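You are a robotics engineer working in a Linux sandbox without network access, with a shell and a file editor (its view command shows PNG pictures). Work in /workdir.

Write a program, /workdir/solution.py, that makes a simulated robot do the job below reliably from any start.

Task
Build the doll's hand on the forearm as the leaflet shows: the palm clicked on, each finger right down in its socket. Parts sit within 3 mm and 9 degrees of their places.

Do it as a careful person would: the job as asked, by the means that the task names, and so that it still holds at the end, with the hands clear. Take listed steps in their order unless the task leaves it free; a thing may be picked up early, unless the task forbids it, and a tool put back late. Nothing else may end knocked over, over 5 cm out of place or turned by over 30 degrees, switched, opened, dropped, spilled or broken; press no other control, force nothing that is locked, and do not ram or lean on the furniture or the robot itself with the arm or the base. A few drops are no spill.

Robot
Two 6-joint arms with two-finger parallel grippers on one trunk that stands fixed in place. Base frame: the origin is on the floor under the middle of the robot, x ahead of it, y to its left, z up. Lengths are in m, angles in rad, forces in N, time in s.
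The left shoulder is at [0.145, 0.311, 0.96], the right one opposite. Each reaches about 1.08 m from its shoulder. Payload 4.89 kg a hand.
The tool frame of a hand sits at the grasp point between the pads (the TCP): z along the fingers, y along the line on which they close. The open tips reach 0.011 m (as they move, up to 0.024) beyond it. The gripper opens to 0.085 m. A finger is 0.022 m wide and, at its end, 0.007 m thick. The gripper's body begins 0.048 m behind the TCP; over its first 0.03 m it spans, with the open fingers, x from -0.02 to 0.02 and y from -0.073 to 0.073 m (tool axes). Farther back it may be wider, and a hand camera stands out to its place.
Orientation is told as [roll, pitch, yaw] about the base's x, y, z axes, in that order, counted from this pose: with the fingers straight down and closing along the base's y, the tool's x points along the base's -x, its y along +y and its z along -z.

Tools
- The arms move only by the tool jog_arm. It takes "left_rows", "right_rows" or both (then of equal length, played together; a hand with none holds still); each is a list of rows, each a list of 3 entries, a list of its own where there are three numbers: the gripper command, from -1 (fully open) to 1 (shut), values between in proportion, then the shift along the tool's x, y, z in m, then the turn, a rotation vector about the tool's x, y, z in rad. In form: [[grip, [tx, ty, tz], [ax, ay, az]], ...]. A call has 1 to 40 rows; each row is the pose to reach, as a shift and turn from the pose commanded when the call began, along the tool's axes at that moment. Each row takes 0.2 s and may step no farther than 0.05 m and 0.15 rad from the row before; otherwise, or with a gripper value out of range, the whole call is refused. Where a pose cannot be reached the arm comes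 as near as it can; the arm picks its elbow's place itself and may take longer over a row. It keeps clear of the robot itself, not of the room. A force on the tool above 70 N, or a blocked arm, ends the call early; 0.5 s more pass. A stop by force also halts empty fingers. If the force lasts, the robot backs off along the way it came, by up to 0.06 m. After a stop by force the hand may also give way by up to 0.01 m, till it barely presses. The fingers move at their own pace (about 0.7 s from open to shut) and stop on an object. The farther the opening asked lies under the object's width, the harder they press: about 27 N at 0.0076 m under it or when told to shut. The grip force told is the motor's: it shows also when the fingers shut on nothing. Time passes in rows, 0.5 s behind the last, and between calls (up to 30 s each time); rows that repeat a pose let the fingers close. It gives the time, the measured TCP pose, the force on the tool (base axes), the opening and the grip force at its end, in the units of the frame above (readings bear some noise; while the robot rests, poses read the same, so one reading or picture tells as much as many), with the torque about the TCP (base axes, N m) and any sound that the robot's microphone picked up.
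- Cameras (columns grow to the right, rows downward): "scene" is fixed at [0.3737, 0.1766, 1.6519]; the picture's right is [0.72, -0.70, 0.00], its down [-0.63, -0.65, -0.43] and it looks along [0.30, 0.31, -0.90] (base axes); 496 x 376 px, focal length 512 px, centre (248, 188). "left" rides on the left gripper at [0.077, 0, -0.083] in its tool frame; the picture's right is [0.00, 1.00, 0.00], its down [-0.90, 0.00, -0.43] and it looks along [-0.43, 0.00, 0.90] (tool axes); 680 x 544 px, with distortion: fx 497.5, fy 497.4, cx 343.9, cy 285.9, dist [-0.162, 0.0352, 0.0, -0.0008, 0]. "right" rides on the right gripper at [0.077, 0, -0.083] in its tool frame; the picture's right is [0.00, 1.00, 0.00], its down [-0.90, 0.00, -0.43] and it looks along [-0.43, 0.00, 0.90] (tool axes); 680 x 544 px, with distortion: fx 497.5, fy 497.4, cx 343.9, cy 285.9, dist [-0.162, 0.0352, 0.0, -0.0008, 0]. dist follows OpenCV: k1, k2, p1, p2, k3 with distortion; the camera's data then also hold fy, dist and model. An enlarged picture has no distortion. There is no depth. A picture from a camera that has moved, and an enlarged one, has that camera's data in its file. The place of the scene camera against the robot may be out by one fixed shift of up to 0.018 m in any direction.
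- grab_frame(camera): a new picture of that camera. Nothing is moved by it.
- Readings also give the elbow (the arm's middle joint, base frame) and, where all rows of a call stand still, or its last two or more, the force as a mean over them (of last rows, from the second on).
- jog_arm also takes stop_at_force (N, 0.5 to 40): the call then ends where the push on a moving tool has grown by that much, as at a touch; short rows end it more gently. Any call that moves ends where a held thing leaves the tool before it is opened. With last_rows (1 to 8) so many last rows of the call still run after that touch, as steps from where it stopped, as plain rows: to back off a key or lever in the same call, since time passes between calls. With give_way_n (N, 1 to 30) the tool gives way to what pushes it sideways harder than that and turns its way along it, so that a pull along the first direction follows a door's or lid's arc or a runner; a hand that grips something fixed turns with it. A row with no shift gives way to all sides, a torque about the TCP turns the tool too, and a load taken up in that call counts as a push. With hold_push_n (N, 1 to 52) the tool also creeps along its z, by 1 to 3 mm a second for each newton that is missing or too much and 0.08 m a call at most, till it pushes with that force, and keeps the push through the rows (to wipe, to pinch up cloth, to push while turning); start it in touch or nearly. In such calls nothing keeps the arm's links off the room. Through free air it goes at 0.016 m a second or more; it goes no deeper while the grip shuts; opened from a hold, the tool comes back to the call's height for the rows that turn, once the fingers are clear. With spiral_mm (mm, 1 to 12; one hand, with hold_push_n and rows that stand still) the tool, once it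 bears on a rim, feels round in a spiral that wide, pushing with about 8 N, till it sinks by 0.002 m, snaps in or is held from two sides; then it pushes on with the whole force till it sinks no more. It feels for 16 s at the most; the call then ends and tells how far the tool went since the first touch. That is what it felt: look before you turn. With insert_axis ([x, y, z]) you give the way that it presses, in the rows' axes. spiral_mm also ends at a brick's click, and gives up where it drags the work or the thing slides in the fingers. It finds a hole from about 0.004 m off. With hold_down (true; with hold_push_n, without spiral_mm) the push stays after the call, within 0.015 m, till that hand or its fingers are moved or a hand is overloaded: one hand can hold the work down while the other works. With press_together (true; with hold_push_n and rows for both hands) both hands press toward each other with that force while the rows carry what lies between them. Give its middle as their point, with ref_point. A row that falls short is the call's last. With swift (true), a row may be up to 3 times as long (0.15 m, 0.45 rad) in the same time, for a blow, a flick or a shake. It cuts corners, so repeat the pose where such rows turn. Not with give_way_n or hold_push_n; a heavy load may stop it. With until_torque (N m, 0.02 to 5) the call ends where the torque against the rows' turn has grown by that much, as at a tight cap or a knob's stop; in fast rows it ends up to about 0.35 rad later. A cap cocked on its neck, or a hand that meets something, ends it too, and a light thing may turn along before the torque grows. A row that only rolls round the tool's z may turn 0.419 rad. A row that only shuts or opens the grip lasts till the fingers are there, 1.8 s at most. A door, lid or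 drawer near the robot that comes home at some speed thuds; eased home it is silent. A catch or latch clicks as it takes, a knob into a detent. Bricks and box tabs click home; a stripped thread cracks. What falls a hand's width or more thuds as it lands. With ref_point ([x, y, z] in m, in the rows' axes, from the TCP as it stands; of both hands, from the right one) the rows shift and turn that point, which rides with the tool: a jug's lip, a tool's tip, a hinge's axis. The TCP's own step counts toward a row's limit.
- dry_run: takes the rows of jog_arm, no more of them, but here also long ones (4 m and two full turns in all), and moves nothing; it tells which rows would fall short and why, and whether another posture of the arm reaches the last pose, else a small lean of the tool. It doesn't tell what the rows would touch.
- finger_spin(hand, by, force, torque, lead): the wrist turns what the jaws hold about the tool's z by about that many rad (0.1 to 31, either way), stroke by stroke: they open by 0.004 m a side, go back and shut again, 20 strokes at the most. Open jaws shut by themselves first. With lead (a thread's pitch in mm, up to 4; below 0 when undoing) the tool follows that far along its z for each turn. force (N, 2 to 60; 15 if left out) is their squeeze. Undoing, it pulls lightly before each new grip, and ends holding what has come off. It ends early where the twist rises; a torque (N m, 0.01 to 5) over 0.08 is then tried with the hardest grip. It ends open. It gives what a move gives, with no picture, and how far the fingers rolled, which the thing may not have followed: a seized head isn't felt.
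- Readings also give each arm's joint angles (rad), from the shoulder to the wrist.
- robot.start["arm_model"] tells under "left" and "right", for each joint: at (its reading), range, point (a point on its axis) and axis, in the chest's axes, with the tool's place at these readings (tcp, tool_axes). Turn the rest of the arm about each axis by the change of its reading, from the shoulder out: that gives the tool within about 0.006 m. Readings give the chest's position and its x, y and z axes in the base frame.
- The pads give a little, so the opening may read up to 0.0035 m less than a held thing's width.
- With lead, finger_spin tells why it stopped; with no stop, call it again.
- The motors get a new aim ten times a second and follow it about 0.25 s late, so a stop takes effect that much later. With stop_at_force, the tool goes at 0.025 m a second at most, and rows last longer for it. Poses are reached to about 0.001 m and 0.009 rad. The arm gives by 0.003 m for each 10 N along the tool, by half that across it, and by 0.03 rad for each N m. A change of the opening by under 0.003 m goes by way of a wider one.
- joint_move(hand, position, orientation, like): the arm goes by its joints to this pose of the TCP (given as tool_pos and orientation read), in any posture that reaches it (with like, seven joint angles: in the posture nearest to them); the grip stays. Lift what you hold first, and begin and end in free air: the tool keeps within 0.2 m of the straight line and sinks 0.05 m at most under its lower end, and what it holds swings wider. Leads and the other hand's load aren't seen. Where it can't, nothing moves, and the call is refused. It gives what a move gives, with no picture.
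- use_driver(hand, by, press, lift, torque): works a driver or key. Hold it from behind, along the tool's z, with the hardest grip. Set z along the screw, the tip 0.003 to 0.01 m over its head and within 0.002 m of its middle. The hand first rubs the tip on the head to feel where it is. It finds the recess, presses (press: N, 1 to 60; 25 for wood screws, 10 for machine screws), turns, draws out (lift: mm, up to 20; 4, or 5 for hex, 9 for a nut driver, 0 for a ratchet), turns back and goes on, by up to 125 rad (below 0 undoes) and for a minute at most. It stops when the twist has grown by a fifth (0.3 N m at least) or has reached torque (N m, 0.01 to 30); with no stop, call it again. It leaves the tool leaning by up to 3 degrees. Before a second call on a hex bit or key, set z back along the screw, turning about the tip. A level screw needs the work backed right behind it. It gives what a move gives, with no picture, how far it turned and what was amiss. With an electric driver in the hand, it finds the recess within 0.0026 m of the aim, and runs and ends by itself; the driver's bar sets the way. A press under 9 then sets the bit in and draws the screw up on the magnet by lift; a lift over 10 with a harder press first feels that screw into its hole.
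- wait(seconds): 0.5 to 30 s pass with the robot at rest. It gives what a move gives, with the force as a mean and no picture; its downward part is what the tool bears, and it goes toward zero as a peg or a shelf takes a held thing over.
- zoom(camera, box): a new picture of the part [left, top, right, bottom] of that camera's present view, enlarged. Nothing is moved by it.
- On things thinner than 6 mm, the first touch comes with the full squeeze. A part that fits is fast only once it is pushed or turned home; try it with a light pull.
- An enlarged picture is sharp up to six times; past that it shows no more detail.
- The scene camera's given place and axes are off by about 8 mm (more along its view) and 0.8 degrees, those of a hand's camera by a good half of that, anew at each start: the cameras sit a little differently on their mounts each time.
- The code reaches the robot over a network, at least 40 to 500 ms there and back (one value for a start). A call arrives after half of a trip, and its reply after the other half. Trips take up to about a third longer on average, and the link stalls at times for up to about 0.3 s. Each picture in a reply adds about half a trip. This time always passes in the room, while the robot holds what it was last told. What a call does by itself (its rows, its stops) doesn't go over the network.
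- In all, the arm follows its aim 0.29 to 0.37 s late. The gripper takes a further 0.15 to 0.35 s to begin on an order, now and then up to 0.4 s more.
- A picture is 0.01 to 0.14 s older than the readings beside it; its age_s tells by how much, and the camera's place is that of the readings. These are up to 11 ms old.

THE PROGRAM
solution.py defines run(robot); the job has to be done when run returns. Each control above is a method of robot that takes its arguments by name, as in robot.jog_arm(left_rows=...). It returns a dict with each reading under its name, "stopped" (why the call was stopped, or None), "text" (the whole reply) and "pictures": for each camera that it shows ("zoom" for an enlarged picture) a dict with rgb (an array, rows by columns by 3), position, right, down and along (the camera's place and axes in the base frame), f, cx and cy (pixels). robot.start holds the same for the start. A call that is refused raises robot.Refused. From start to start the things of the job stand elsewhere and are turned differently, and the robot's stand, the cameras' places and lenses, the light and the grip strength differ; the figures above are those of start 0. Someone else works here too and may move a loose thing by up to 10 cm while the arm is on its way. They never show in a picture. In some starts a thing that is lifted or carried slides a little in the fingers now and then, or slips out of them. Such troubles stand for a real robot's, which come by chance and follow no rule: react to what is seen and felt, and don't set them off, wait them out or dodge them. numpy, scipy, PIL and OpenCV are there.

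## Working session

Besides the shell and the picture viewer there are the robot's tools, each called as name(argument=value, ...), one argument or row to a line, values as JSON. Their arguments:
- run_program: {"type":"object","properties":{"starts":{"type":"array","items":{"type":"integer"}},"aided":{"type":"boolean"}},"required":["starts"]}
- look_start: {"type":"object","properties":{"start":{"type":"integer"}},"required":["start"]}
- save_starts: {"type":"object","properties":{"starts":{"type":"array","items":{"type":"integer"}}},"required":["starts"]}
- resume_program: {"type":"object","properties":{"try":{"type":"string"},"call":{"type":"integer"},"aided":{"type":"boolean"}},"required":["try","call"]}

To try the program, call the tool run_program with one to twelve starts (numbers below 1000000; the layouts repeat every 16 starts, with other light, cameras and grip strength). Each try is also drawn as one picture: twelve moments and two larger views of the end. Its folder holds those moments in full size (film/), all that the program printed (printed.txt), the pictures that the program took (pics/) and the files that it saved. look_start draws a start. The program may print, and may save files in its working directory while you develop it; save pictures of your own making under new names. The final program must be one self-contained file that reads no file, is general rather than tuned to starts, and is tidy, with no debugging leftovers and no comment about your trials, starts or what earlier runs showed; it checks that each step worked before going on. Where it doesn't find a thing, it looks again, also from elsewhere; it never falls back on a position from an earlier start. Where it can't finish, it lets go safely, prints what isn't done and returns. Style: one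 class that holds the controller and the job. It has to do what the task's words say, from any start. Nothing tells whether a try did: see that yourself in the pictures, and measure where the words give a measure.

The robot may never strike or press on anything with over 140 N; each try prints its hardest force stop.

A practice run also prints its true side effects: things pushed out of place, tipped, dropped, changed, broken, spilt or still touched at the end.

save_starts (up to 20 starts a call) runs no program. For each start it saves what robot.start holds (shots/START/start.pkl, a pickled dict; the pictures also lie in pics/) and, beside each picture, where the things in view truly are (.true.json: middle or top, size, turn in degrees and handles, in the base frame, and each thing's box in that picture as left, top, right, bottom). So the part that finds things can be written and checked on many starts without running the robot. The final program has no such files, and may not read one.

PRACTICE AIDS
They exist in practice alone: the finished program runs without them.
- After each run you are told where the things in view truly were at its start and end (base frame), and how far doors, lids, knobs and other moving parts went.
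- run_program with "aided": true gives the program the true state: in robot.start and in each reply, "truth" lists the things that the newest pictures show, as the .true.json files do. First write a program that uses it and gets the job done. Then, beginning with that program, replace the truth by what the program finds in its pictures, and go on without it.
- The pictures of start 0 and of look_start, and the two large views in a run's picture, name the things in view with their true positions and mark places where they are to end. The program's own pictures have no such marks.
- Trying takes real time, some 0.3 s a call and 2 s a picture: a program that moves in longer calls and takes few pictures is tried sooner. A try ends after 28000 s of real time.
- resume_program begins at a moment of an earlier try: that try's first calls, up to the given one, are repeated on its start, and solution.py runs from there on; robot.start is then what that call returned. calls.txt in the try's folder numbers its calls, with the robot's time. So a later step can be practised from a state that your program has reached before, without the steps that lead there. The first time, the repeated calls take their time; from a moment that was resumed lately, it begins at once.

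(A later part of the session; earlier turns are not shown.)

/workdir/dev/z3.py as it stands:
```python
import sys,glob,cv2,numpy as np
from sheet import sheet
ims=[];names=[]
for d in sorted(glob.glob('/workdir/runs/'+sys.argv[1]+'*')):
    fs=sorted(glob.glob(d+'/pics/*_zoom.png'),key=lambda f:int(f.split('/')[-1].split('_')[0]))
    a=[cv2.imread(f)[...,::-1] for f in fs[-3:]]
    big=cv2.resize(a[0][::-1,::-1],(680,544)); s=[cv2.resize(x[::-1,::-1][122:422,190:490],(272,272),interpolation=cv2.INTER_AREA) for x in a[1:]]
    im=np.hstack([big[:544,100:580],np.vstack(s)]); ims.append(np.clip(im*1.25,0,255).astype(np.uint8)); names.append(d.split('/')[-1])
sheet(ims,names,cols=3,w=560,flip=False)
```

View /workdir/v/a.png

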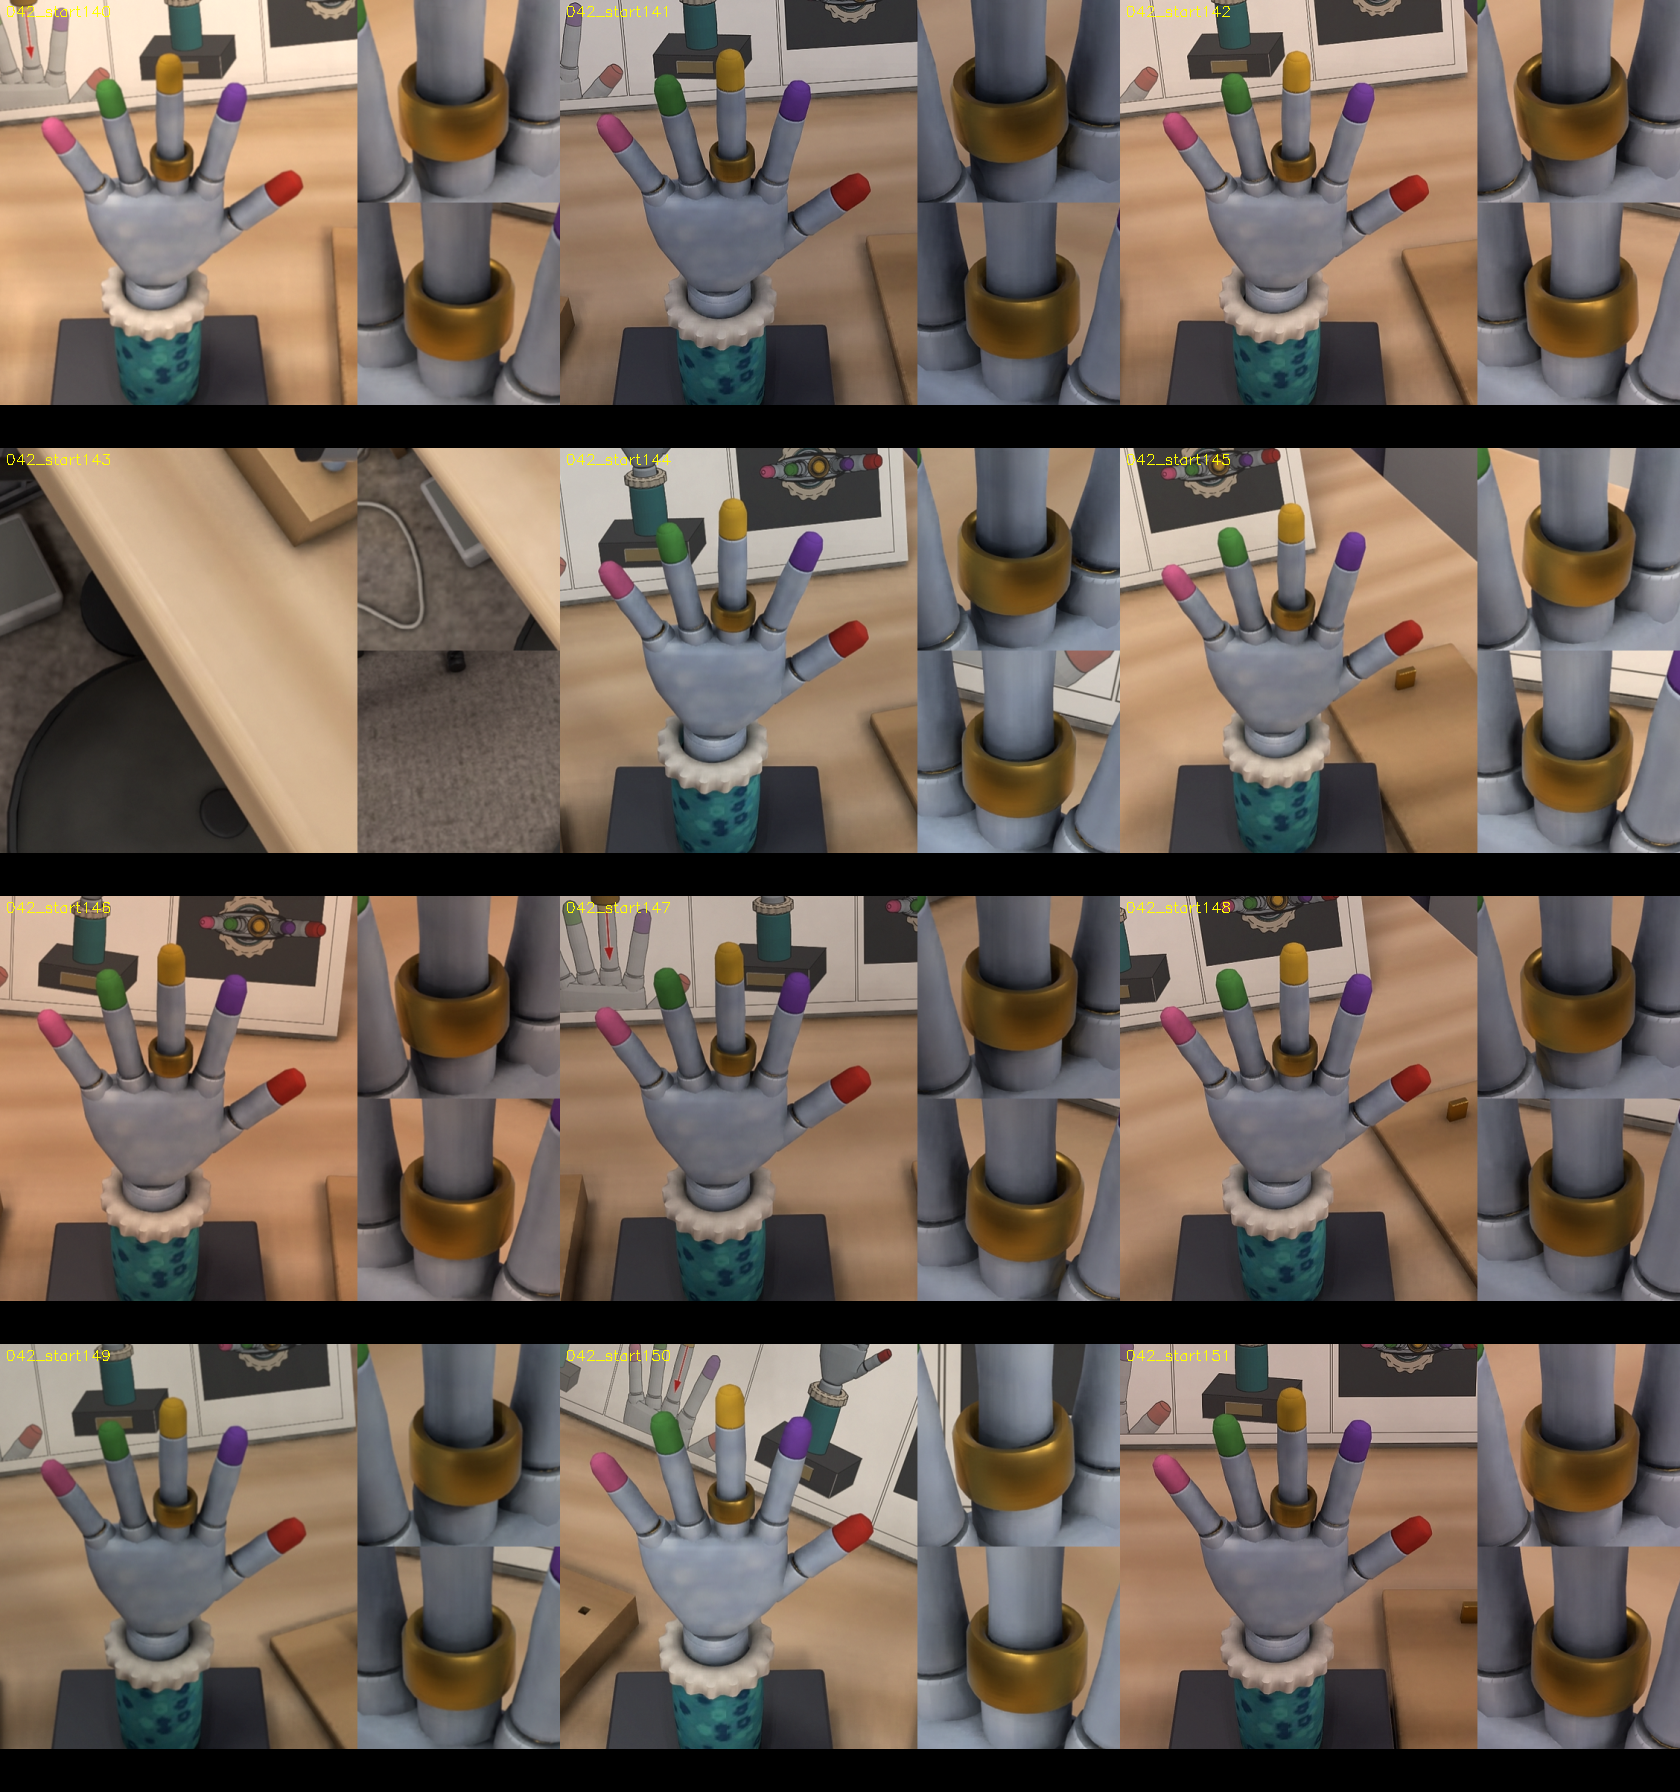

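run_program(
  starts=[152,153,154,155,156,157,158,159,160,161,162,163],
  aided=false,
)

```text
start 152: the program ran to its end; ended at 642 s after 268 calls; force stops 0; side effects: none; picture: runs/046_start152/film.png
truly, at the start (base frame, m): forearm stand middle [0.604, 0.39, 0.783], turned -124.0 degrees; lace cuff middle [0.567, 0.239, 0.739], turned 14.0 degrees; purple-tipped finger middle [0.605, 0.558, 0.761], turned -99.0 degrees; pink-tipped finger middle [0.597, 0.51, 0.758], turned -99.0 degrees; red-tipped thumb middle [0.646, 0.527, 0.757], turned -99.0 degrees; yellow-tipped finger middle [0.694, 0.544, 0.764], turned -99.0 degrees; green-tipped finger middle [0.686, 0.496, 0.762], turned -99.0 degrees; gold ring middle [0.593, 0.292, 0.742], turned -28.0 degrees; doll palm middle [0.659, 0.274, 0.762], turned -101.0 degrees; small parts board middle [0.604, 0.289, 0.74], turned -101.0 degrees; finger rack middle [0.646, 0.527, 0.74], turned -99.0 degrees
truly, at the end (base frame, m): forearm stand middle [0.604, 0.39, 0.783], turned -124.0 degrees; lace cuff middle [0.605, 0.39, 0.809], turned 114.0 degrees; purple-tipped finger middle [0.593, 0.372, 0.878], turned -91.0 degrees; pink-tipped finger middle [0.616, 0.408, 0.872], turned -77.0 degrees; red-tipped thumb middle [0.585, 0.362, 0.852], turned -68.0 degrees; yellow-tipped finger middle [0.601, 0.384, 0.885], turned -75.0 degrees; green-tipped finger middle [0.609, 0.397, 0.88], turned -76.0 degrees; gold ring middle [0.601, 0.384, 0.874], turned 61.0 degrees; doll palm middle [0.602, 0.386, 0.846], turned -124.0 degrees; finger rack middle [0.646, 0.526, 0.74], turned -99.0 degrees
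The hand is built.

start 153: the program ran to its end; ended at 623 s after 231 calls; force stops 0; side effects: none; picture: runs/046_start153/film.png
truly, at the start (base frame, m): forearm stand middle [0.656, 0.389, 0.783], turned -98.0 degrees; lace cuff middle [0.606, 0.262, 0.743], turned 103.0 degrees; purple-tipped finger middle [0.662, 0.523, 0.761], turned -93.0 degrees; pink-tipped finger middle [0.659, 0.475, 0.758], turned -93.0 degrees; red-tipped thumb middle [0.705, 0.496, 0.757], turned -93.0 degrees; yellow-tipped finger middle [0.752, 0.518, 0.764], turned -93.0 degrees; green-tipped finger middle [0.749, 0.47, 0.762], turned -93.0 degrees; gold ring middle [0.798, 0.171, 0.734], turned -70.0 degrees; doll palm middle [0.678, 0.205, 0.762], turned -110.0 degrees; finger rack middle [0.705, 0.496, 0.74], turned -93.0 degrees; small parts board middle [0.643, 0.252, 0.74], turned -99.0 degrees
truly, at the end (base frame, m): forearm stand middle [0.656, 0.389, 0.783], turned -98.0 degrees; lace cuff middle [0.656, 0.389, 0.809], turned 109.0 degrees; purple-tipped finger middle [0.652, 0.369, 0.878], turned -56.0 degrees; pink-tipped finger middle [0.659, 0.412, 0.872], turned -65.0 degrees; red-tipped thumb middle [0.651, 0.356, 0.852], turned -55.0 degrees; yellow-tipped finger middle [0.655, 0.383, 0.885], turned -45.0 degrees; green-tipped finger middle [0.657, 0.398, 0.88], turned -39.0 degrees; gold ring middle [0.656, 0.383, 0.874], turned 14.0 degrees; doll palm middle [0.655, 0.385, 0.846], turned -99.0 degrees; finger rack middle [0.706, 0.496, 0.74], turned -93.0 degrees
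The hand is built.

start 154: the program ran to its end; ended at 797 s after 292 calls; force stops 0; side effects: none; picture: runs/046_start154/film.png
truly, at the start (base frame, m): forearm stand middle [0.664, 0.376, 0.783], turned -68.0 degrees; lace cuff middle [0.605, 0.219, 0.743], turned -4.0 degrees; purple-tipped finger middle [0.636, 0.525, 0.761], turned -92.0 degrees; pink-tipped finger middle [0.634, 0.477, 0.758], turned -92.0 degrees; red-tipped thumb middle [0.68, 0.5, 0.757], turned -92.0 degrees; yellow-tipped finger middle [0.726, 0.522, 0.764], turned -92.0 degrees; green-tipped finger middle [0.724, 0.474, 0.762], turned -92.0 degrees; gold ring middle [0.576, 0.293, 0.742], turned -3.0 degrees; doll palm middle [0.771, 0.177, 0.754], turned -139.0 degrees; small parts board middle [0.643, 0.252, 0.74], turned -99.0 degrees; finger rack middle [0.68, 0.5, 0.74], turned -92.0 degrees
truly, at the end (base frame, m): forearm stand middle [0.664, 0.376, 0.783], turned -68.0 degrees; lace cuff middle [0.664, 0.376, 0.809], turned 8.0 degrees; purple-tipped finger middle [0.672, 0.357, 0.878], turned -9.0 degrees; pink-tipped finger middle [0.655, 0.397, 0.872], turned -19.0 degrees; red-tipped thumb middle [0.677, 0.345, 0.852], turned -46.0 degrees; yellow-tipped finger middle [0.666, 0.37, 0.885], turned -39.0 degrees; green-tipped finger middle [0.66, 0.384, 0.879], turned -27.0 degrees; gold ring middle [0.667, 0.37, 0.873], turned 123.0 degrees; doll palm middle [0.665, 0.372, 0.846], turned -68.0 degrees; finger rack middle [0.679, 0.5, 0.74], turned -92.0 degrees
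The hand is built.

start 155: the program ran to its end; ended at 574 s after 240 calls; force stops 0; side effects: none; picture: runs/046_start155/film.png
truly, at the start (base frame, m): forearm stand middle [0.825, 0.206, 0.783], turned -162.0 degrees; lace cuff middle [0.717, 0.071, 0.74], turned -175.0 degrees; purple-tipped finger middle [0.934, 0.316, 0.761], turned -146.0 degrees; pink-tipped finger middle [0.894, 0.289, 0.758], turned -146.0 degrees; red-tipped thumb middle [0.939, 0.265, 0.757], turned -146.0 degrees; yellow-tipped finger middle [0.984, 0.242, 0.764], turned -146.0 degrees; green-tipped finger middle [0.945, 0.215, 0.762], turned -146.0 degrees; gold ring middle [0.66, 0.122, 0.734], turned -22.0 degrees; doll palm middle [0.787, -0.021, 0.754], turned 49.0 degrees
truly, at the end (base frame, m): forearm stand middle [0.825, 0.206, 0.783], turned -162.0 degrees; lace cuff middle [0.824, 0.206, 0.809], turned 131.0 degrees; purple-tipped finger middle [0.805, 0.2, 0.878], turned -146.0 degrees; pink-tipped finger middle [0.847, 0.214, 0.872], turned -139.0 degrees; red-tipped thumb middle [0.793, 0.196, 0.852], turned 128.0 degrees; yellow-tipped finger middle [0.819, 0.204, 0.885], turned -119.0 degrees; green-tipped finger middle [0.833, 0.209, 0.88], turned -102.0 degrees; gold ring middle [0.819, 0.204, 0.873], turned -42.0 degrees; doll palm middle [0.821, 0.205, 0.846], turned -162.0 degrees; pencil case middle [0.401, -0.624, 0.892], turned -169.0 degrees
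The hand is built.

start 156: the program ran to its end; ended at 501 s after 230 calls; force stops 0; side effects: none; picture: runs/046_start156/film.png
truly, at the start (base frame, m): forearm stand middle [0.627, 0.337, 0.783], turned -99.0 degrees; lace cuff middle [0.63, 0.211, 0.743], turned -106.0 degrees; purple-tipped finger middle [0.608, 0.493, 0.761], turned -97.0 degrees; pink-tipped finger middle [0.601, 0.445, 0.758], turned -97.0 degrees; red-tipped thumb middle [0.649, 0.463, 0.757], turned -97.0 degrees; yellow-tipped finger middle [0.697, 0.481, 0.764], turned -97.0 degrees; green-tipped finger middle [0.691, 0.434, 0.762], turned -97.0 degrees; gold ring middle [0.55, 0.199, 0.742], turned -169.0 degrees; doll palm middle [0.686, 0.19, 0.762], turned -106.0 degrees; finger rack middle [0.649, 0.463, 0.74], turned -97.0 degrees; closed laptop middle [0.726, 0.711, 0.738], turned -9.0 degrees; small parts board middle [0.634, 0.209, 0.74], turned -106.0 degrees; photo printer middle [0.756, 0.805, 0.783], turned -9.0 degrees
truly, at the end (base frame, m): forearm stand middle [0.627, 0.338, 0.783], turned -99.0 degrees; lace cuff middle [0.628, 0.337, 0.809], turned -91.0 degrees; purple-tipped finger middle [0.624, 0.316, 0.878], turned -46.0 degrees; pink-tipped finger middle [0.63, 0.36, 0.871], turned -50.0 degrees; red-tipped thumb middle [0.622, 0.304, 0.852], turned -59.0 degrees; yellow-tipped finger middle [0.626, 0.331, 0.885], turned -61.0 degrees; green-tipped finger middle [0.628, 0.346, 0.88], turned -43.0 degrees; gold ring middle [0.626, 0.331, 0.874], turned -80.0 degrees; doll palm middle [0.627, 0.333, 0.846], turned -98.0 degrees; finger rack middle [0.65, 0.464, 0.74], turned -97.0 degrees; closed laptop middle [0.726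, 0.711, 0.738], turned -9.0 degrees; photo printer middle [0.756, 0.805, 0.783], turned -9.0 degrees
The hand is built.

start 157: the program ran to its end; ended at 581 s after 250 calls; force stops 0; side effects: none; picture: runs/046_start157/film.png
truly, at the start (base frame, m): forearm stand middle [0.65, 0.373, 0.783], turned -106.0 degrees; lace cuff middle [0.604, 0.265, 0.743], turned 80.0 degrees; purple-tipped finger middle [0.66, 0.535, 0.761], turned -118.0 degrees; pink-tipped finger middle [0.637, 0.493, 0.758], turned -118.0 degrees; red-tipped thumb middle [0.688, 0.493, 0.757], turned -118.0 degrees; yellow-tipped finger middle [0.739, 0.493, 0.764], turned -118.0 degrees; green-tipped finger middle [0.716, 0.451, 0.762], turned -118.0 degrees; gold ring middle [0.585, 0.202, 0.734], turned -23.0 degrees; doll palm middle [0.714, 0.201, 0.762], turned -86.0 degrees; finger rack middle [0.688, 0.493, 0.74], turned -118.0 degrees; small parts board middle [0.65, 0.25, 0.74], turned -103.0 degrees; closed laptop middle [0.762, 0.746, 0.738], turned -9.0 degrees; photo printer middle [0.791, 0.84, 0.783], turned -9.0 degrees
truly, at the end (base frame, m): forearm stand middle [0.65, 0.373, 0.783], turned -106.0 degrees; lace cuff middle [0.65, 0.374, 0.809], turned 93.0 degrees; purple-tipped finger middle [0.644, 0.353, 0.878], turned -86.0 degrees; pink-tipped finger middle [0.656, 0.395, 0.872], turned -99.0 degrees; red-tipped thumb middle [0.641, 0.341, 0.852], turned -84.0 degrees; yellow-tipped finger middle [0.648, 0.368, 0.885], turned -82.0 degrees; green-tipped finger middle [0.652, 0.382, 0.88], turned -72.0 degrees; gold ring middle [0.648, 0.367, 0.873], turned -23.0 degrees; doll palm middle [0.649, 0.369, 0.846], turned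 -105.0 degrees; finger rack middle [0.687, 0.494, 0.74], turned -118.0 degrees; closed laptop middle [0.762, 0.746, 0.738], turned -9.0 degrees; photo printer middle [0.791, 0.84, 0.783], turned -9.0 degrees
The hand is built.

start 158: the program ran to its end; ended at 706 s after 285 calls; force stops 0; side effects: none; picture: runs/046_start158/film.png
truly, at the start (base frame, m): forearm stand middle [0.657, 0.376, 0.783], turned -110.0 degrees; lace cuff middle [0.77, 0.185, 0.735], turned -126.0 degrees; purple-tipped finger middle [0.66, 0.517, 0.761], turned -104.0 degrees; pink-tipped finger middle [0.649, 0.471, 0.758], turned -104.0 degrees; red-tipped thumb middle [0.698, 0.483, 0.757], turned -104.0 degrees; yellow-tipped finger middle [0.748, 0.496, 0.764], turned -104.0 degrees; green-tipped finger middle [0.736, 0.449, 0.762], turned -104.0 degrees; gold ring middle [0.573, 0.344, 0.734], turned 142.0 degrees; doll palm middle [0.677, 0.185, 0.754], turned -61.0 degrees; small parts board middle [0.643, 0.252, 0.74], turned -99.0 degrees; finger rack middle [0.698, 0.483, 0.74], turned -104.0 degrees
truly, at the end (base frame, m): forearm stand middle [0.657, 0.376, 0.783], turned -110.0 degrees; lace cuff middle [0.658, 0.376, 0.809], turned -113.0 degrees; purple-tipped finger middle [0.65, 0.356, 0.878], turned -75.0 degrees; pink-tipped finger middle [0.665, 0.397, 0.872], turned -67.0 degrees; red-tipped thumb middle [0.645, 0.344, 0.852], turned -89.0 degrees; yellow-tipped finger middle [0.655, 0.371, 0.885], turned -76.0 degrees; green-tipped finger middle [0.66, 0.384, 0.88], turned -47.0 degrees; gold ring middle [0.655, 0.37, 0.873], turned -165.0 degrees; doll palm middle [0.656, 0.372, 0.846], turned -111.0 degrees; finger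 rack middle [0.699, 0.483, 0.74], turned -104.0 degrees
The hand is built.

start 159: the program ran to its end; ended at 568 s after 251 calls; force stops 0; side effects: none; picture: runs/046_start159/film.png
truly, at the start (base frame, m): forearm stand middle [0.844, 0.2, 0.783], turned -175.0 degrees; lace cuff middle [0.69, 0.07, 0.735], turned 127.0 degrees; purple-tipped finger middle [0.922, 0.316, 0.761], turned -144.0 degrees; pink-tipped finger middle [0.883, 0.288, 0.758], turned -144.0 degrees; red-tipped thumb middle [0.929, 0.266, 0.757], turned -144.0 degrees; yellow-tipped finger middle [0.975, 0.243, 0.764], turned -144.0 degrees; green-tipped finger middle [0.936, 0.215, 0.762], turned -144.0 degrees; gold ring middle [0.709, 0.184, 0.742], turned 140.0 degrees; doll palm middle [0.752, 0.052, 0.762], turned -73.0 degrees; small parts board middle [0.733, 0.123, 0.74], turned -144.0 degrees
truly, at the end (base frame, m): forearm stand middle [0.844, 0.2, 0.783], turned -175.0 degrees; lace cuff middle [0.843, 0.2, 0.809], turned 92.0 degrees; purple-tipped finger middle [0.823, 0.198, 0.878], turned -136.0 degrees; pink-tipped finger middle [0.866, 0.201, 0.872], turned -137.0 degrees; red-tipped thumb middle [0.81, 0.197, 0.852], turned -119.0 degrees; yellow-tipped finger middle [0.837, 0.199, 0.885], turned -144.0 degrees; green-tipped finger middle [0.852, 0.201, 0.88], turned -43.0 degrees; gold ring middle [0.837, 0.199, 0.874], turned 151.0 degrees; doll palm middle [0.84, 0.199, 0.846], turned -175.0 degrees
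The hand is built.

start 160: the program ran to its end; ended at 635 s after 267 calls; force stops 0; side effects: none; picture: runs/046_start160/film.png
truly, at the start (base frame, m): forearm stand middle [0.681, 0.385, 0.783], turned -113.0 degrees; lace cuff middle [0.563, 0.218, 0.74], turned -9.0 degrees; purple-tipped finger middle [0.638, 0.519, 0.761], turned -98.0 degrees; pink-tipped finger middle [0.632, 0.471, 0.758], turned -98.0 degrees; red-tipped thumb middle [0.68, 0.489, 0.757], turned -98.0 degrees; yellow-tipped finger middle [0.728, 0.506, 0.764], turned -98.0 degrees; green-tipped finger middle [0.721, 0.458, 0.762], turned -98.0 degrees; gold ring middle [0.79, 0.181, 0.734], turned 141.0 degrees; doll palm middle [0.6, 0.283, 0.762], turned -69.0 degrees; small parts board middle [0.643, 0.252, 0.74], turned -99.0 degrees; finger rack middle [0.68, 0.489, 0.74], turned -98.0 degrees
truly, at the end (base frame, m): forearm stand middle [0.681, 0.385, 0.783], turned -113.0 degrees; lace cuff middle [0.68, 0.385, 0.809], turned -55.0 degrees; purple-tipped finger middle [0.673, 0.365, 0.878], turned -59.0 degrees; pink-tipped finger middle [0.69, 0.406, 0.871], turned -64.0 degrees; red-tipped thumb middle [0.668, 0.354, 0.852], turned -75.0 degrees; yellow-tipped finger middle [0.679, 0.379, 0.885], turned -57.0 degrees; green-tipped finger middle [0.684, 0.392, 0.879], turned -42.0 degrees; gold ring middle [0.679, 0.379, 0.873], turned -147.0 degrees; doll palm middle [0.68, 0.381, 0.846], turned -113.0 degrees; finger rack middle [0.681, 0.489, 0.74], turned -99.0 degrees
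The hand is built.

start 161: the program ran to its end; ended at 704 s after 266 calls; force stops 0; side effects: none; picture: runs/046_start161/film.png
truly, at the start (base frame, m): forearm stand middle [0.621, 0.335, 0.783], turned -123.0 degrees; lace cuff middle [0.611, 0.238, 0.743], turned -104.0 degrees; purple-tipped finger middle [0.605, 0.487, 0.761], turned -99.0 degrees; pink-tipped finger middle [0.598, 0.439, 0.758], turned -99.0 degrees; red-tipped thumb middle [0.646, 0.456, 0.757], turned -99.0 degrees; yellow-tipped finger middle [0.694, 0.473, 0.764], turned -99.0 degrees; green-tipped finger middle [0.687, 0.425, 0.762], turned -99.0 degrees; gold ring middle [0.538, 0.167, 0.734], turned -43.0 degrees; doll palm middle [0.664, 0.17, 0.754], turned 159.0 degrees; finger rack middle [0.646, 0.456, 0.74], turned -99.0 degrees; small parts board middle [0.614, 0.237, 0.74], turned -104.0 degrees
truly, at the end (base frame, m): forearm stand middle [0.621, 0.335, 0.783], turned -123.0 degrees; lace cuff middle [0.621, 0.336, 0.809], turned -97.0 degrees; purple-tipped finger middle [0.61, 0.318, 0.878], turned -77.0 degrees; pink-tipped finger middle [0.633, 0.355, 0.872], turned -72.0 degrees; red-tipped thumb middle [0.602, 0.307, 0.852], turned -67.0 degrees; yellow-tipped finger middle [0.617, 0.331, 0.885], turned -72.0 degrees; green-tipped finger middle [0.625, 0.342, 0.88], turned -70.0 degrees; gold ring middle [0.618, 0.331, 0.874], turned 76.0 degrees; doll palm middle [0.619, 0.332, 0.846], turned -123.0 degrees; finger rack middle [0.644, 0.456, 0.74], turned -99.0 degrees; small parts board middle [0.614, 0.237, 0.74], turned -104.0 degrees
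Setback: the gripper missed the ring
The hand is built.

start 162: the program ran to its end; ended at 508 s after 231 calls; force stops 0; side effects: none; picture: runs/046_start162/film.png
truly, at the start (base frame, m): forearm stand middle [0.662, 0.373, 0.783], turned -99.0 degrees; lace cuff middle [0.637, 0.256, 0.743], turned -104.0 degrees; purple-tipped finger middle [0.646, 0.525, 0.761], turned -103.0 degrees; pink-tipped finger middle [0.636, 0.478, 0.758], turned -103.0 degrees; red-tipped thumb middle [0.685, 0.491, 0.757], turned -103.0 degrees; yellow-tipped finger middle [0.734, 0.504, 0.764], turned -103.0 degrees; green-tipped finger middle [0.723, 0.458, 0.762], turned -103.0 degrees; gold ring middle [0.56, 0.254, 0.742], turned 32.0 degrees; doll palm middle [0.7, 0.206, 0.762], turned -165.0 degrees; finger rack middle [0.685, 0.491, 0.74], turned -103.0 degrees; small parts board middle [0.641, 0.255, 0.74], turned -104.0 degrees
truly, at the end (base frame, m): forearm stand middle [0.662, 0.373, 0.783], turned -99.0 degrees; lace cuff middle [0.662, 0.372, 0.809], turned -93.0 degrees; purple-tipped finger middle [0.659, 0.352, 0.878], turned -53.0 degrees; pink-tipped finger middle [0.666, 0.396, 0.871], turned -52.0 degrees; red-tipped thumb middle [0.657, 0.339, 0.852], turned -77.0 degrees; yellow-tipped finger middle [0.662, 0.366, 0.885], turned -49.0 degrees; green-tipped finger middle [0.664, 0.382, 0.879], turned -43.0 degrees; gold ring middle [0.661, 0.367, 0.873], turned 117.0 degrees; doll palm middle [0.662, 0.369, 0.846], turned -99.0 degrees; finger rack middle [0.685, 0.491, 0.74], turned -103.0 degrees
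The hand is built.

start 163: the program ran to its end; ended at 593 s after 253 calls; force stops 0; side effects: none; picture: runs/046_start163/film.png
truly, at the start (base frame, m): forearm stand middle [0.627, 0.423, 0.783], turned -100.0 degrees; lace cuff middle [0.604, 0.288, 0.743], turned -99.0 degrees; purple-tipped finger middle [0.605, 0.557, 0.761], turned -99.0 degrees; pink-tipped finger middle [0.598, 0.51, 0.758], turned -99.0 degrees; red-tipped thumb middle [0.646, 0.527, 0.757], turned -99.0 degrees; yellow-tipped finger middle [0.694, 0.543, 0.764], turned -99.0 degrees; green-tipped finger middle [0.687, 0.496, 0.762], turned -99.0 degrees; gold ring middle [0.639, 0.245, 0.742], turned 66.0 degrees; doll palm middle [0.698, 0.229, 0.754], turned 3.0 degrees; small parts board middle [0.608, 0.288, 0.74], turned -99.0 degrees; finger rack middle [0.646, 0.527, 0.74], turned -99.0 degrees
truly, at the end (base frame, m): forearm stand middle [0.627, 0.423, 0.783], turned -100.0 degrees; lace cuff middle [0.627, 0.422, 0.809], turned -72.0 degrees; purple-tipped finger middle [0.624, 0.402, 0.878], turned -69.0 degrees; pink-tipped finger middle [0.631, 0.445, 0.871], turned -24.0 degrees; red-tipped thumb middle [0.621, 0.39, 0.852], turned -52.0 degrees; yellow-tipped finger middle [0.626, 0.417, 0.885], turned -55.0 degrees; green-tipped finger middle [0.629, 0.431, 0.88], turned -45.0 degrees; gold ring middle [0.626, 0.417, 0.873], turned 146.0 degrees; doll palm middle [0.627, 0.419, 0.846], turned -100.0 degrees; finger rack middle [0.645, 0.526, 0.74], turned -99.0 degrees; small parts board middle [0.608, 0.288, 0.74], turned -99.0 degrees
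The hand is built.
```

```bash
cd /workdir/dev; python3 z3.py 046; for d in ../runs/046_*; do echo $(basename $d) $(tail -4 $d/calls.txt | tr '\n' ';'); done
```

```text
046_start152 265 636.3 s jog_arm;266 636.4 s zoom;267 637.5 s jog_arm;268 642.0 s jog_arm;
046_start153 228 615.4 s jog_arm;229 615.8 s zoom;230 617.5 s jog_arm;231 622.8 s jog_arm;
046_start154 289 786.8 s jog_arm;290 787.2 s zoom;291 788.8 s jog_arm;292 797.1 s jog_arm;
046_start155 237 568.9 s jog_arm;238 569.0 s zoom;239 570.1 s jog_arm;240 573.7 s jog_arm;
046_start156 227 493.8 s jog_arm;228 493.9 s zoom;229 494.9 s jog_arm;230 500.6 s jog_arm;
046_start157 247 574.9 s jog_arm;248 575.1 s zoom;249 576.2 s jog_arm;250 581.4 s jog_arm;
046_start158 282 699.9 s jog_arm;283 700.1 s zoom;284 701.3 s jog_arm;285 705.7 s jog_arm;
046_start159 248 562.8 s jog_arm;249 562.9 s zoom;250 563.8 s jog_arm;251 567.7 s jog_arm;
046_start160 264 628.3 s jog_arm;265 628.5 s zoom;266 629.6 s jog_arm;267 634.8 s jog_arm;
046_start161 263 697.4 s jog_arm;264 697.8 s zoom;265 699.3 s jog_arm;266 703.5 s jog_arm;
046_start162 228 501.1 s jog_arm;229 501.3 s zoom;230 502.3 s jog_arm;231 508.2 s jog_arm;
046_start163 250 587.1 s jog_arm;251 587.2 s zoom;252 588.3 s jog_arm;253 593.1 s jog_arm;
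```

View /workdir/v/a.png

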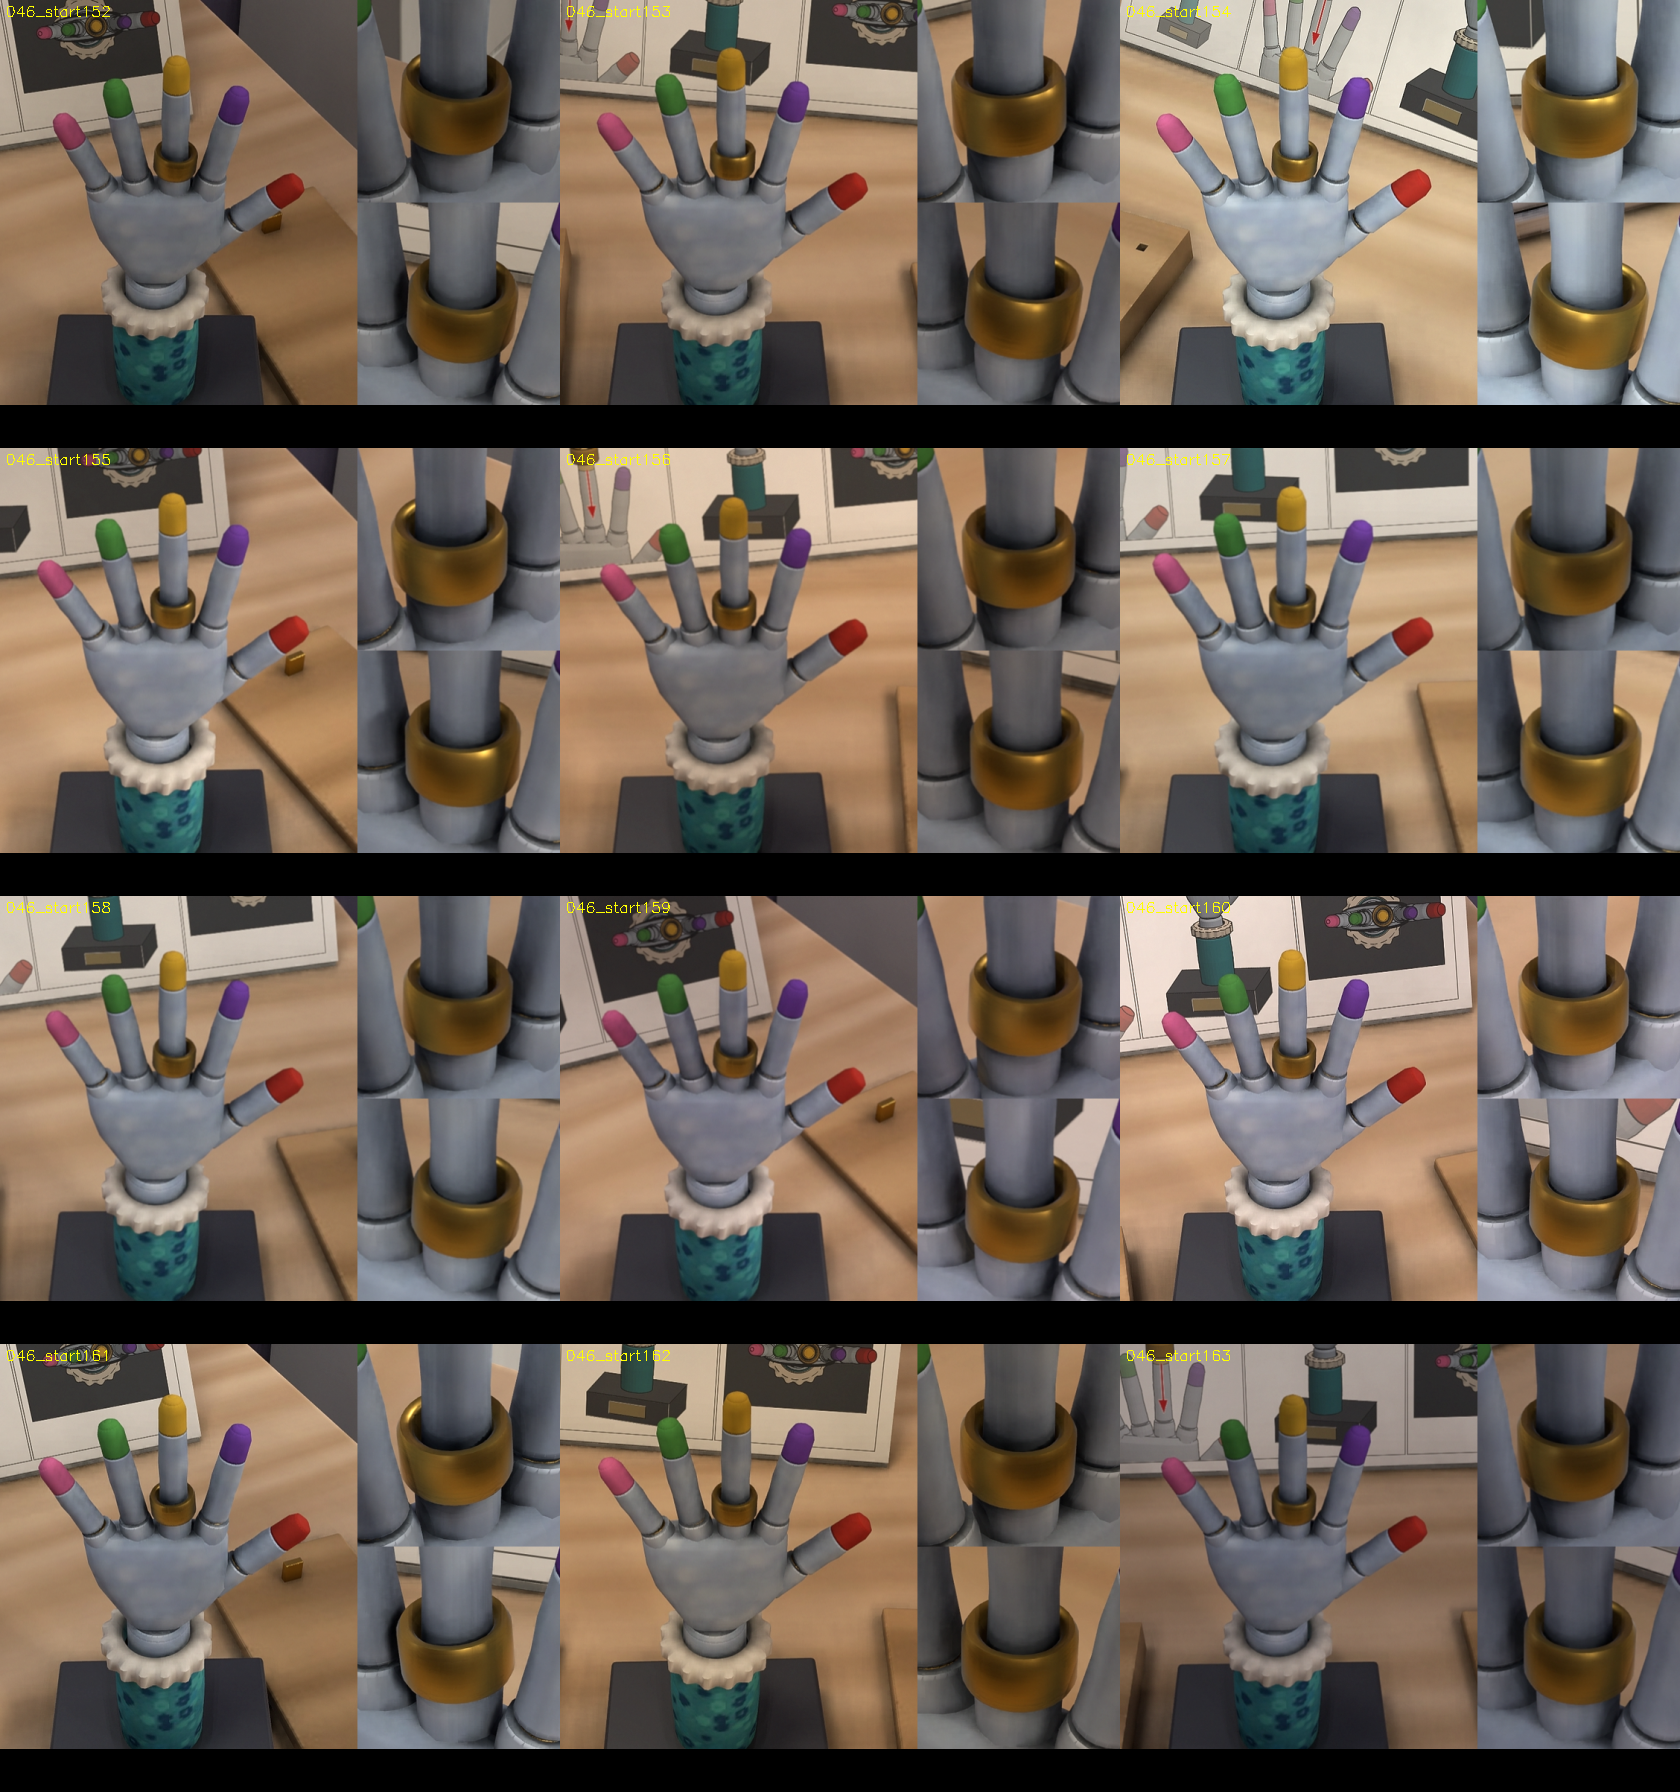

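```bash
cd /workdir; cp solution.py dev/core_046.py; cat > solution.py <<'E'
def run(robot):
    r = robot.grab_frame(camera='left')
    print('TILT', {t['name'].split('-')[0].split()[-1]: t['tilt'] for t in r.get('truth', [])})
E
```

```text
(no output)
```

resume_program(
  try="046_start161",
  call=264,
  aided=true,
)

```text
start 161: the program ran to its end; ended at 689 s after 1 calls; force stops 0; side effects: none; picture: runs/047_start161/film.png
truly, at the start (base frame, m): forearm stand middle [0.621, 0.335, 0.783], turned -123.0 degrees; lace cuff middle [0.611, 0.238, 0.743], turned -104.0 degrees; purple-tipped finger middle [0.605, 0.487, 0.761], turned -99.0 degrees; pink-tipped finger middle [0.598, 0.439, 0.758], turned -99.0 degrees; red-tipped thumb middle [0.646, 0.456, 0.757], turned -99.0 degrees; yellow-tipped finger middle [0.694, 0.473, 0.764], turned -99.0 degrees; green-tipped finger middle [0.687, 0.425, 0.762], turned -99.0 degrees; gold ring middle [0.538, 0.167, 0.734], turned -43.0 degrees; doll palm middle [0.664, 0.17, 0.754], turned 159.0 degrees; finger rack middle [0.646, 0.456, 0.74], turned -99.0 degrees; small parts board middle [0.614, 0.237, 0.74], turned -104.0 degrees
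truly, at the end (base frame, m): forearm stand middle [0.621, 0.336, 0.783], turned -123.0 degrees; lace cuff middle [0.621, 0.336, 0.809], turned -98.0 degrees; purple-tipped finger middle [0.599, 0.305, 0.868], turned -71.0 degrees; pink-tipped finger middle [0.633, 0.354, 0.872], turned -80.0 degrees; red-tipped thumb middle [0.602, 0.307, 0.852], turned -67.0 degrees; yellow-tipped finger middle [0.692, 0.473, 0.764], turned -98.0 degrees; green-tipped finger middle [0.629, 0.347, 0.884], turned -72.0 degrees; gold ring middle [0.539, 0.169, 0.734], turned -44.0 degrees; doll palm middle [0.619, 0.332, 0.846], turned -123.0 degrees; small parts board middle [0.614, 0.237, 0.74], turned -104.0 degrees; finger rack middle [0.644, 0.456, 0.74], turned -98.0 degrees; hand leaflet middle [0.95, 0.364, 0.863], turned -105.0 degrees
TILT {'stand': 0, 'cuff': 0, 'purple': 44, 'pink': 22, 'red': 48, 'yellow': 0, 'green': 23, 'ring': 0, 'palm': 0, 'board': 0, 'rack': 0, 'leaflet': 0}
```

resume_program(
  try="046_start152",
  call=266,
  aided=true,
)

```text
start 152: the program ran to its end; ended at 635 s after 1 calls; force stops 0; side effects: none; picture: runs/048_start152/film.png
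truly, at the start (base frame, m): forearm stand middle [0.604, 0.39, 0.783], turned -124.0 degrees; lace cuff middle [0.567, 0.239, 0.739], turned 14.0 degrees; purple-tipped finger middle [0.605, 0.558, 0.761], turned -99.0 degrees; pink-tipped finger middle [0.597, 0.51, 0.758], turned -99.0 degrees; red-tipped thumb middle [0.646, 0.527, 0.757], turned -99.0 degrees; yellow-tipped finger middle [0.694, 0.544, 0.764], turned -99.0 degrees; green-tipped finger middle [0.686, 0.496, 0.762], turned -99.0 degrees; gold ring middle [0.593, 0.292, 0.742], turned -28.0 degrees; doll palm middle [0.659, 0.274, 0.762], turned -101.0 degrees; small parts board middle [0.604, 0.289, 0.74], turned -101.0 degrees; finger rack middle [0.646, 0.527, 0.74], turned -99.0 degrees
truly, at the end (base frame, m): forearm stand middle [0.604, 0.39, 0.783], turned -124.0 degrees; lace cuff middle [0.603, 0.39, 0.809], turned 114.0 degrees; purple-tipped finger middle [0.592, 0.372, 0.878], turned -105.0 degrees; pink-tipped finger middle [0.617, 0.409, 0.872], turned -65.0 degrees; red-tipped thumb middle [0.585, 0.362, 0.852], turned -68.0 degrees; yellow-tipped finger middle [0.6, 0.385, 0.885], turned -37.0 degrees; green-tipped finger middle [0.609, 0.397, 0.88], turned -77.0 degrees; gold ring middle [0.6, 0.385, 0.873], turned 45.0 degrees; doll palm middle [0.602, 0.386, 0.846], turned -124.0 degrees; small parts board middle [0.605, 0.288, 0.74], turned -101.0 degrees; finger rack middle [0.647, 0.525, 0.74], turned -101.0 degrees; hand leaflet middle [0.93, 0.419, 0.863], turned -108.0 degrees
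TILT {'stand': 0, 'cuff': 0, 'purple': 12, 'pink': 26, 'red': 47, 'yellow': 0, 'green': 10, 'ring': 6, 'palm': 0, 'board': 0, 'rack': 0, 'leaflet': 0}
```

resume_program(
  try="046_start159",
  call=249,
  aided=true,
)

```text
start 159: the program ran to its end; ended at 561 s after 1 calls; force stops 0; side effects: none; picture: runs/049_start159/film.png
truly, at the start (base frame, m): forearm stand middle [0.844, 0.2, 0.783], turned -175.0 degrees; lace cuff middle [0.69, 0.07, 0.735], turned 127.0 degrees; purple-tipped finger middle [0.922, 0.316, 0.761], turned -144.0 degrees; pink-tipped finger middle [0.883, 0.288, 0.758], turned -144.0 degrees; red-tipped thumb middle [0.929, 0.266, 0.757], turned -144.0 degrees; yellow-tipped finger middle [0.975, 0.243, 0.764], turned -144.0 degrees; green-tipped finger middle [0.936, 0.215, 0.762], turned -144.0 degrees; gold ring middle [0.709, 0.184, 0.742], turned 140.0 degrees; doll palm middle [0.752, 0.052, 0.762], turned -73.0 degrees; small parts board middle [0.733, 0.123, 0.74], turned -144.0 degrees
truly, at the end (base frame, m): forearm stand middle [0.844, 0.2, 0.783], turned -175.0 degrees; lace cuff middle [0.843, 0.199, 0.809], turned 93.0 degrees; purple-tipped finger middle [0.772, 0.179, 0.734], turned -86.0 degrees; pink-tipped finger middle [0.867, 0.202, 0.872], turned -148.0 degrees; red-tipped thumb middle [0.81, 0.197, 0.852], turned -119.0 degrees; yellow-tipped finger middle [0.975, 0.243, 0.764], turned -161.0 degrees; green-tipped finger middle [0.922, 0.148, 0.734], turned -135.0 degrees; gold ring middle [0.832, 0.156, 0.737], turned -148.0 degrees; doll palm middle [0.84, 0.199, 0.846], turned -175.0 degrees; small parts board middle [0.733, 0.124, 0.74], turned -144.0 degrees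; finger rack middle [0.929, 0.265, 0.74], turned -144.0 degrees; hand leaflet middle [1.062, -0.009, 0.863], turned -153.0 degrees
TILT {'stand': 0, 'cuff': 0, 'purple': 90, 'pink': 26, 'red': 47, 'yellow': 0, 'green': 90, 'ring': 90, 'palm': 0, 'board': 0, 'rack': 0, 'leaflet': 0}
```

```bash
cd /workdir; cp dev/core.py solution.py; cmp solution.py runs/046_start163/solution.py && echo restored
```

```text
restored
```

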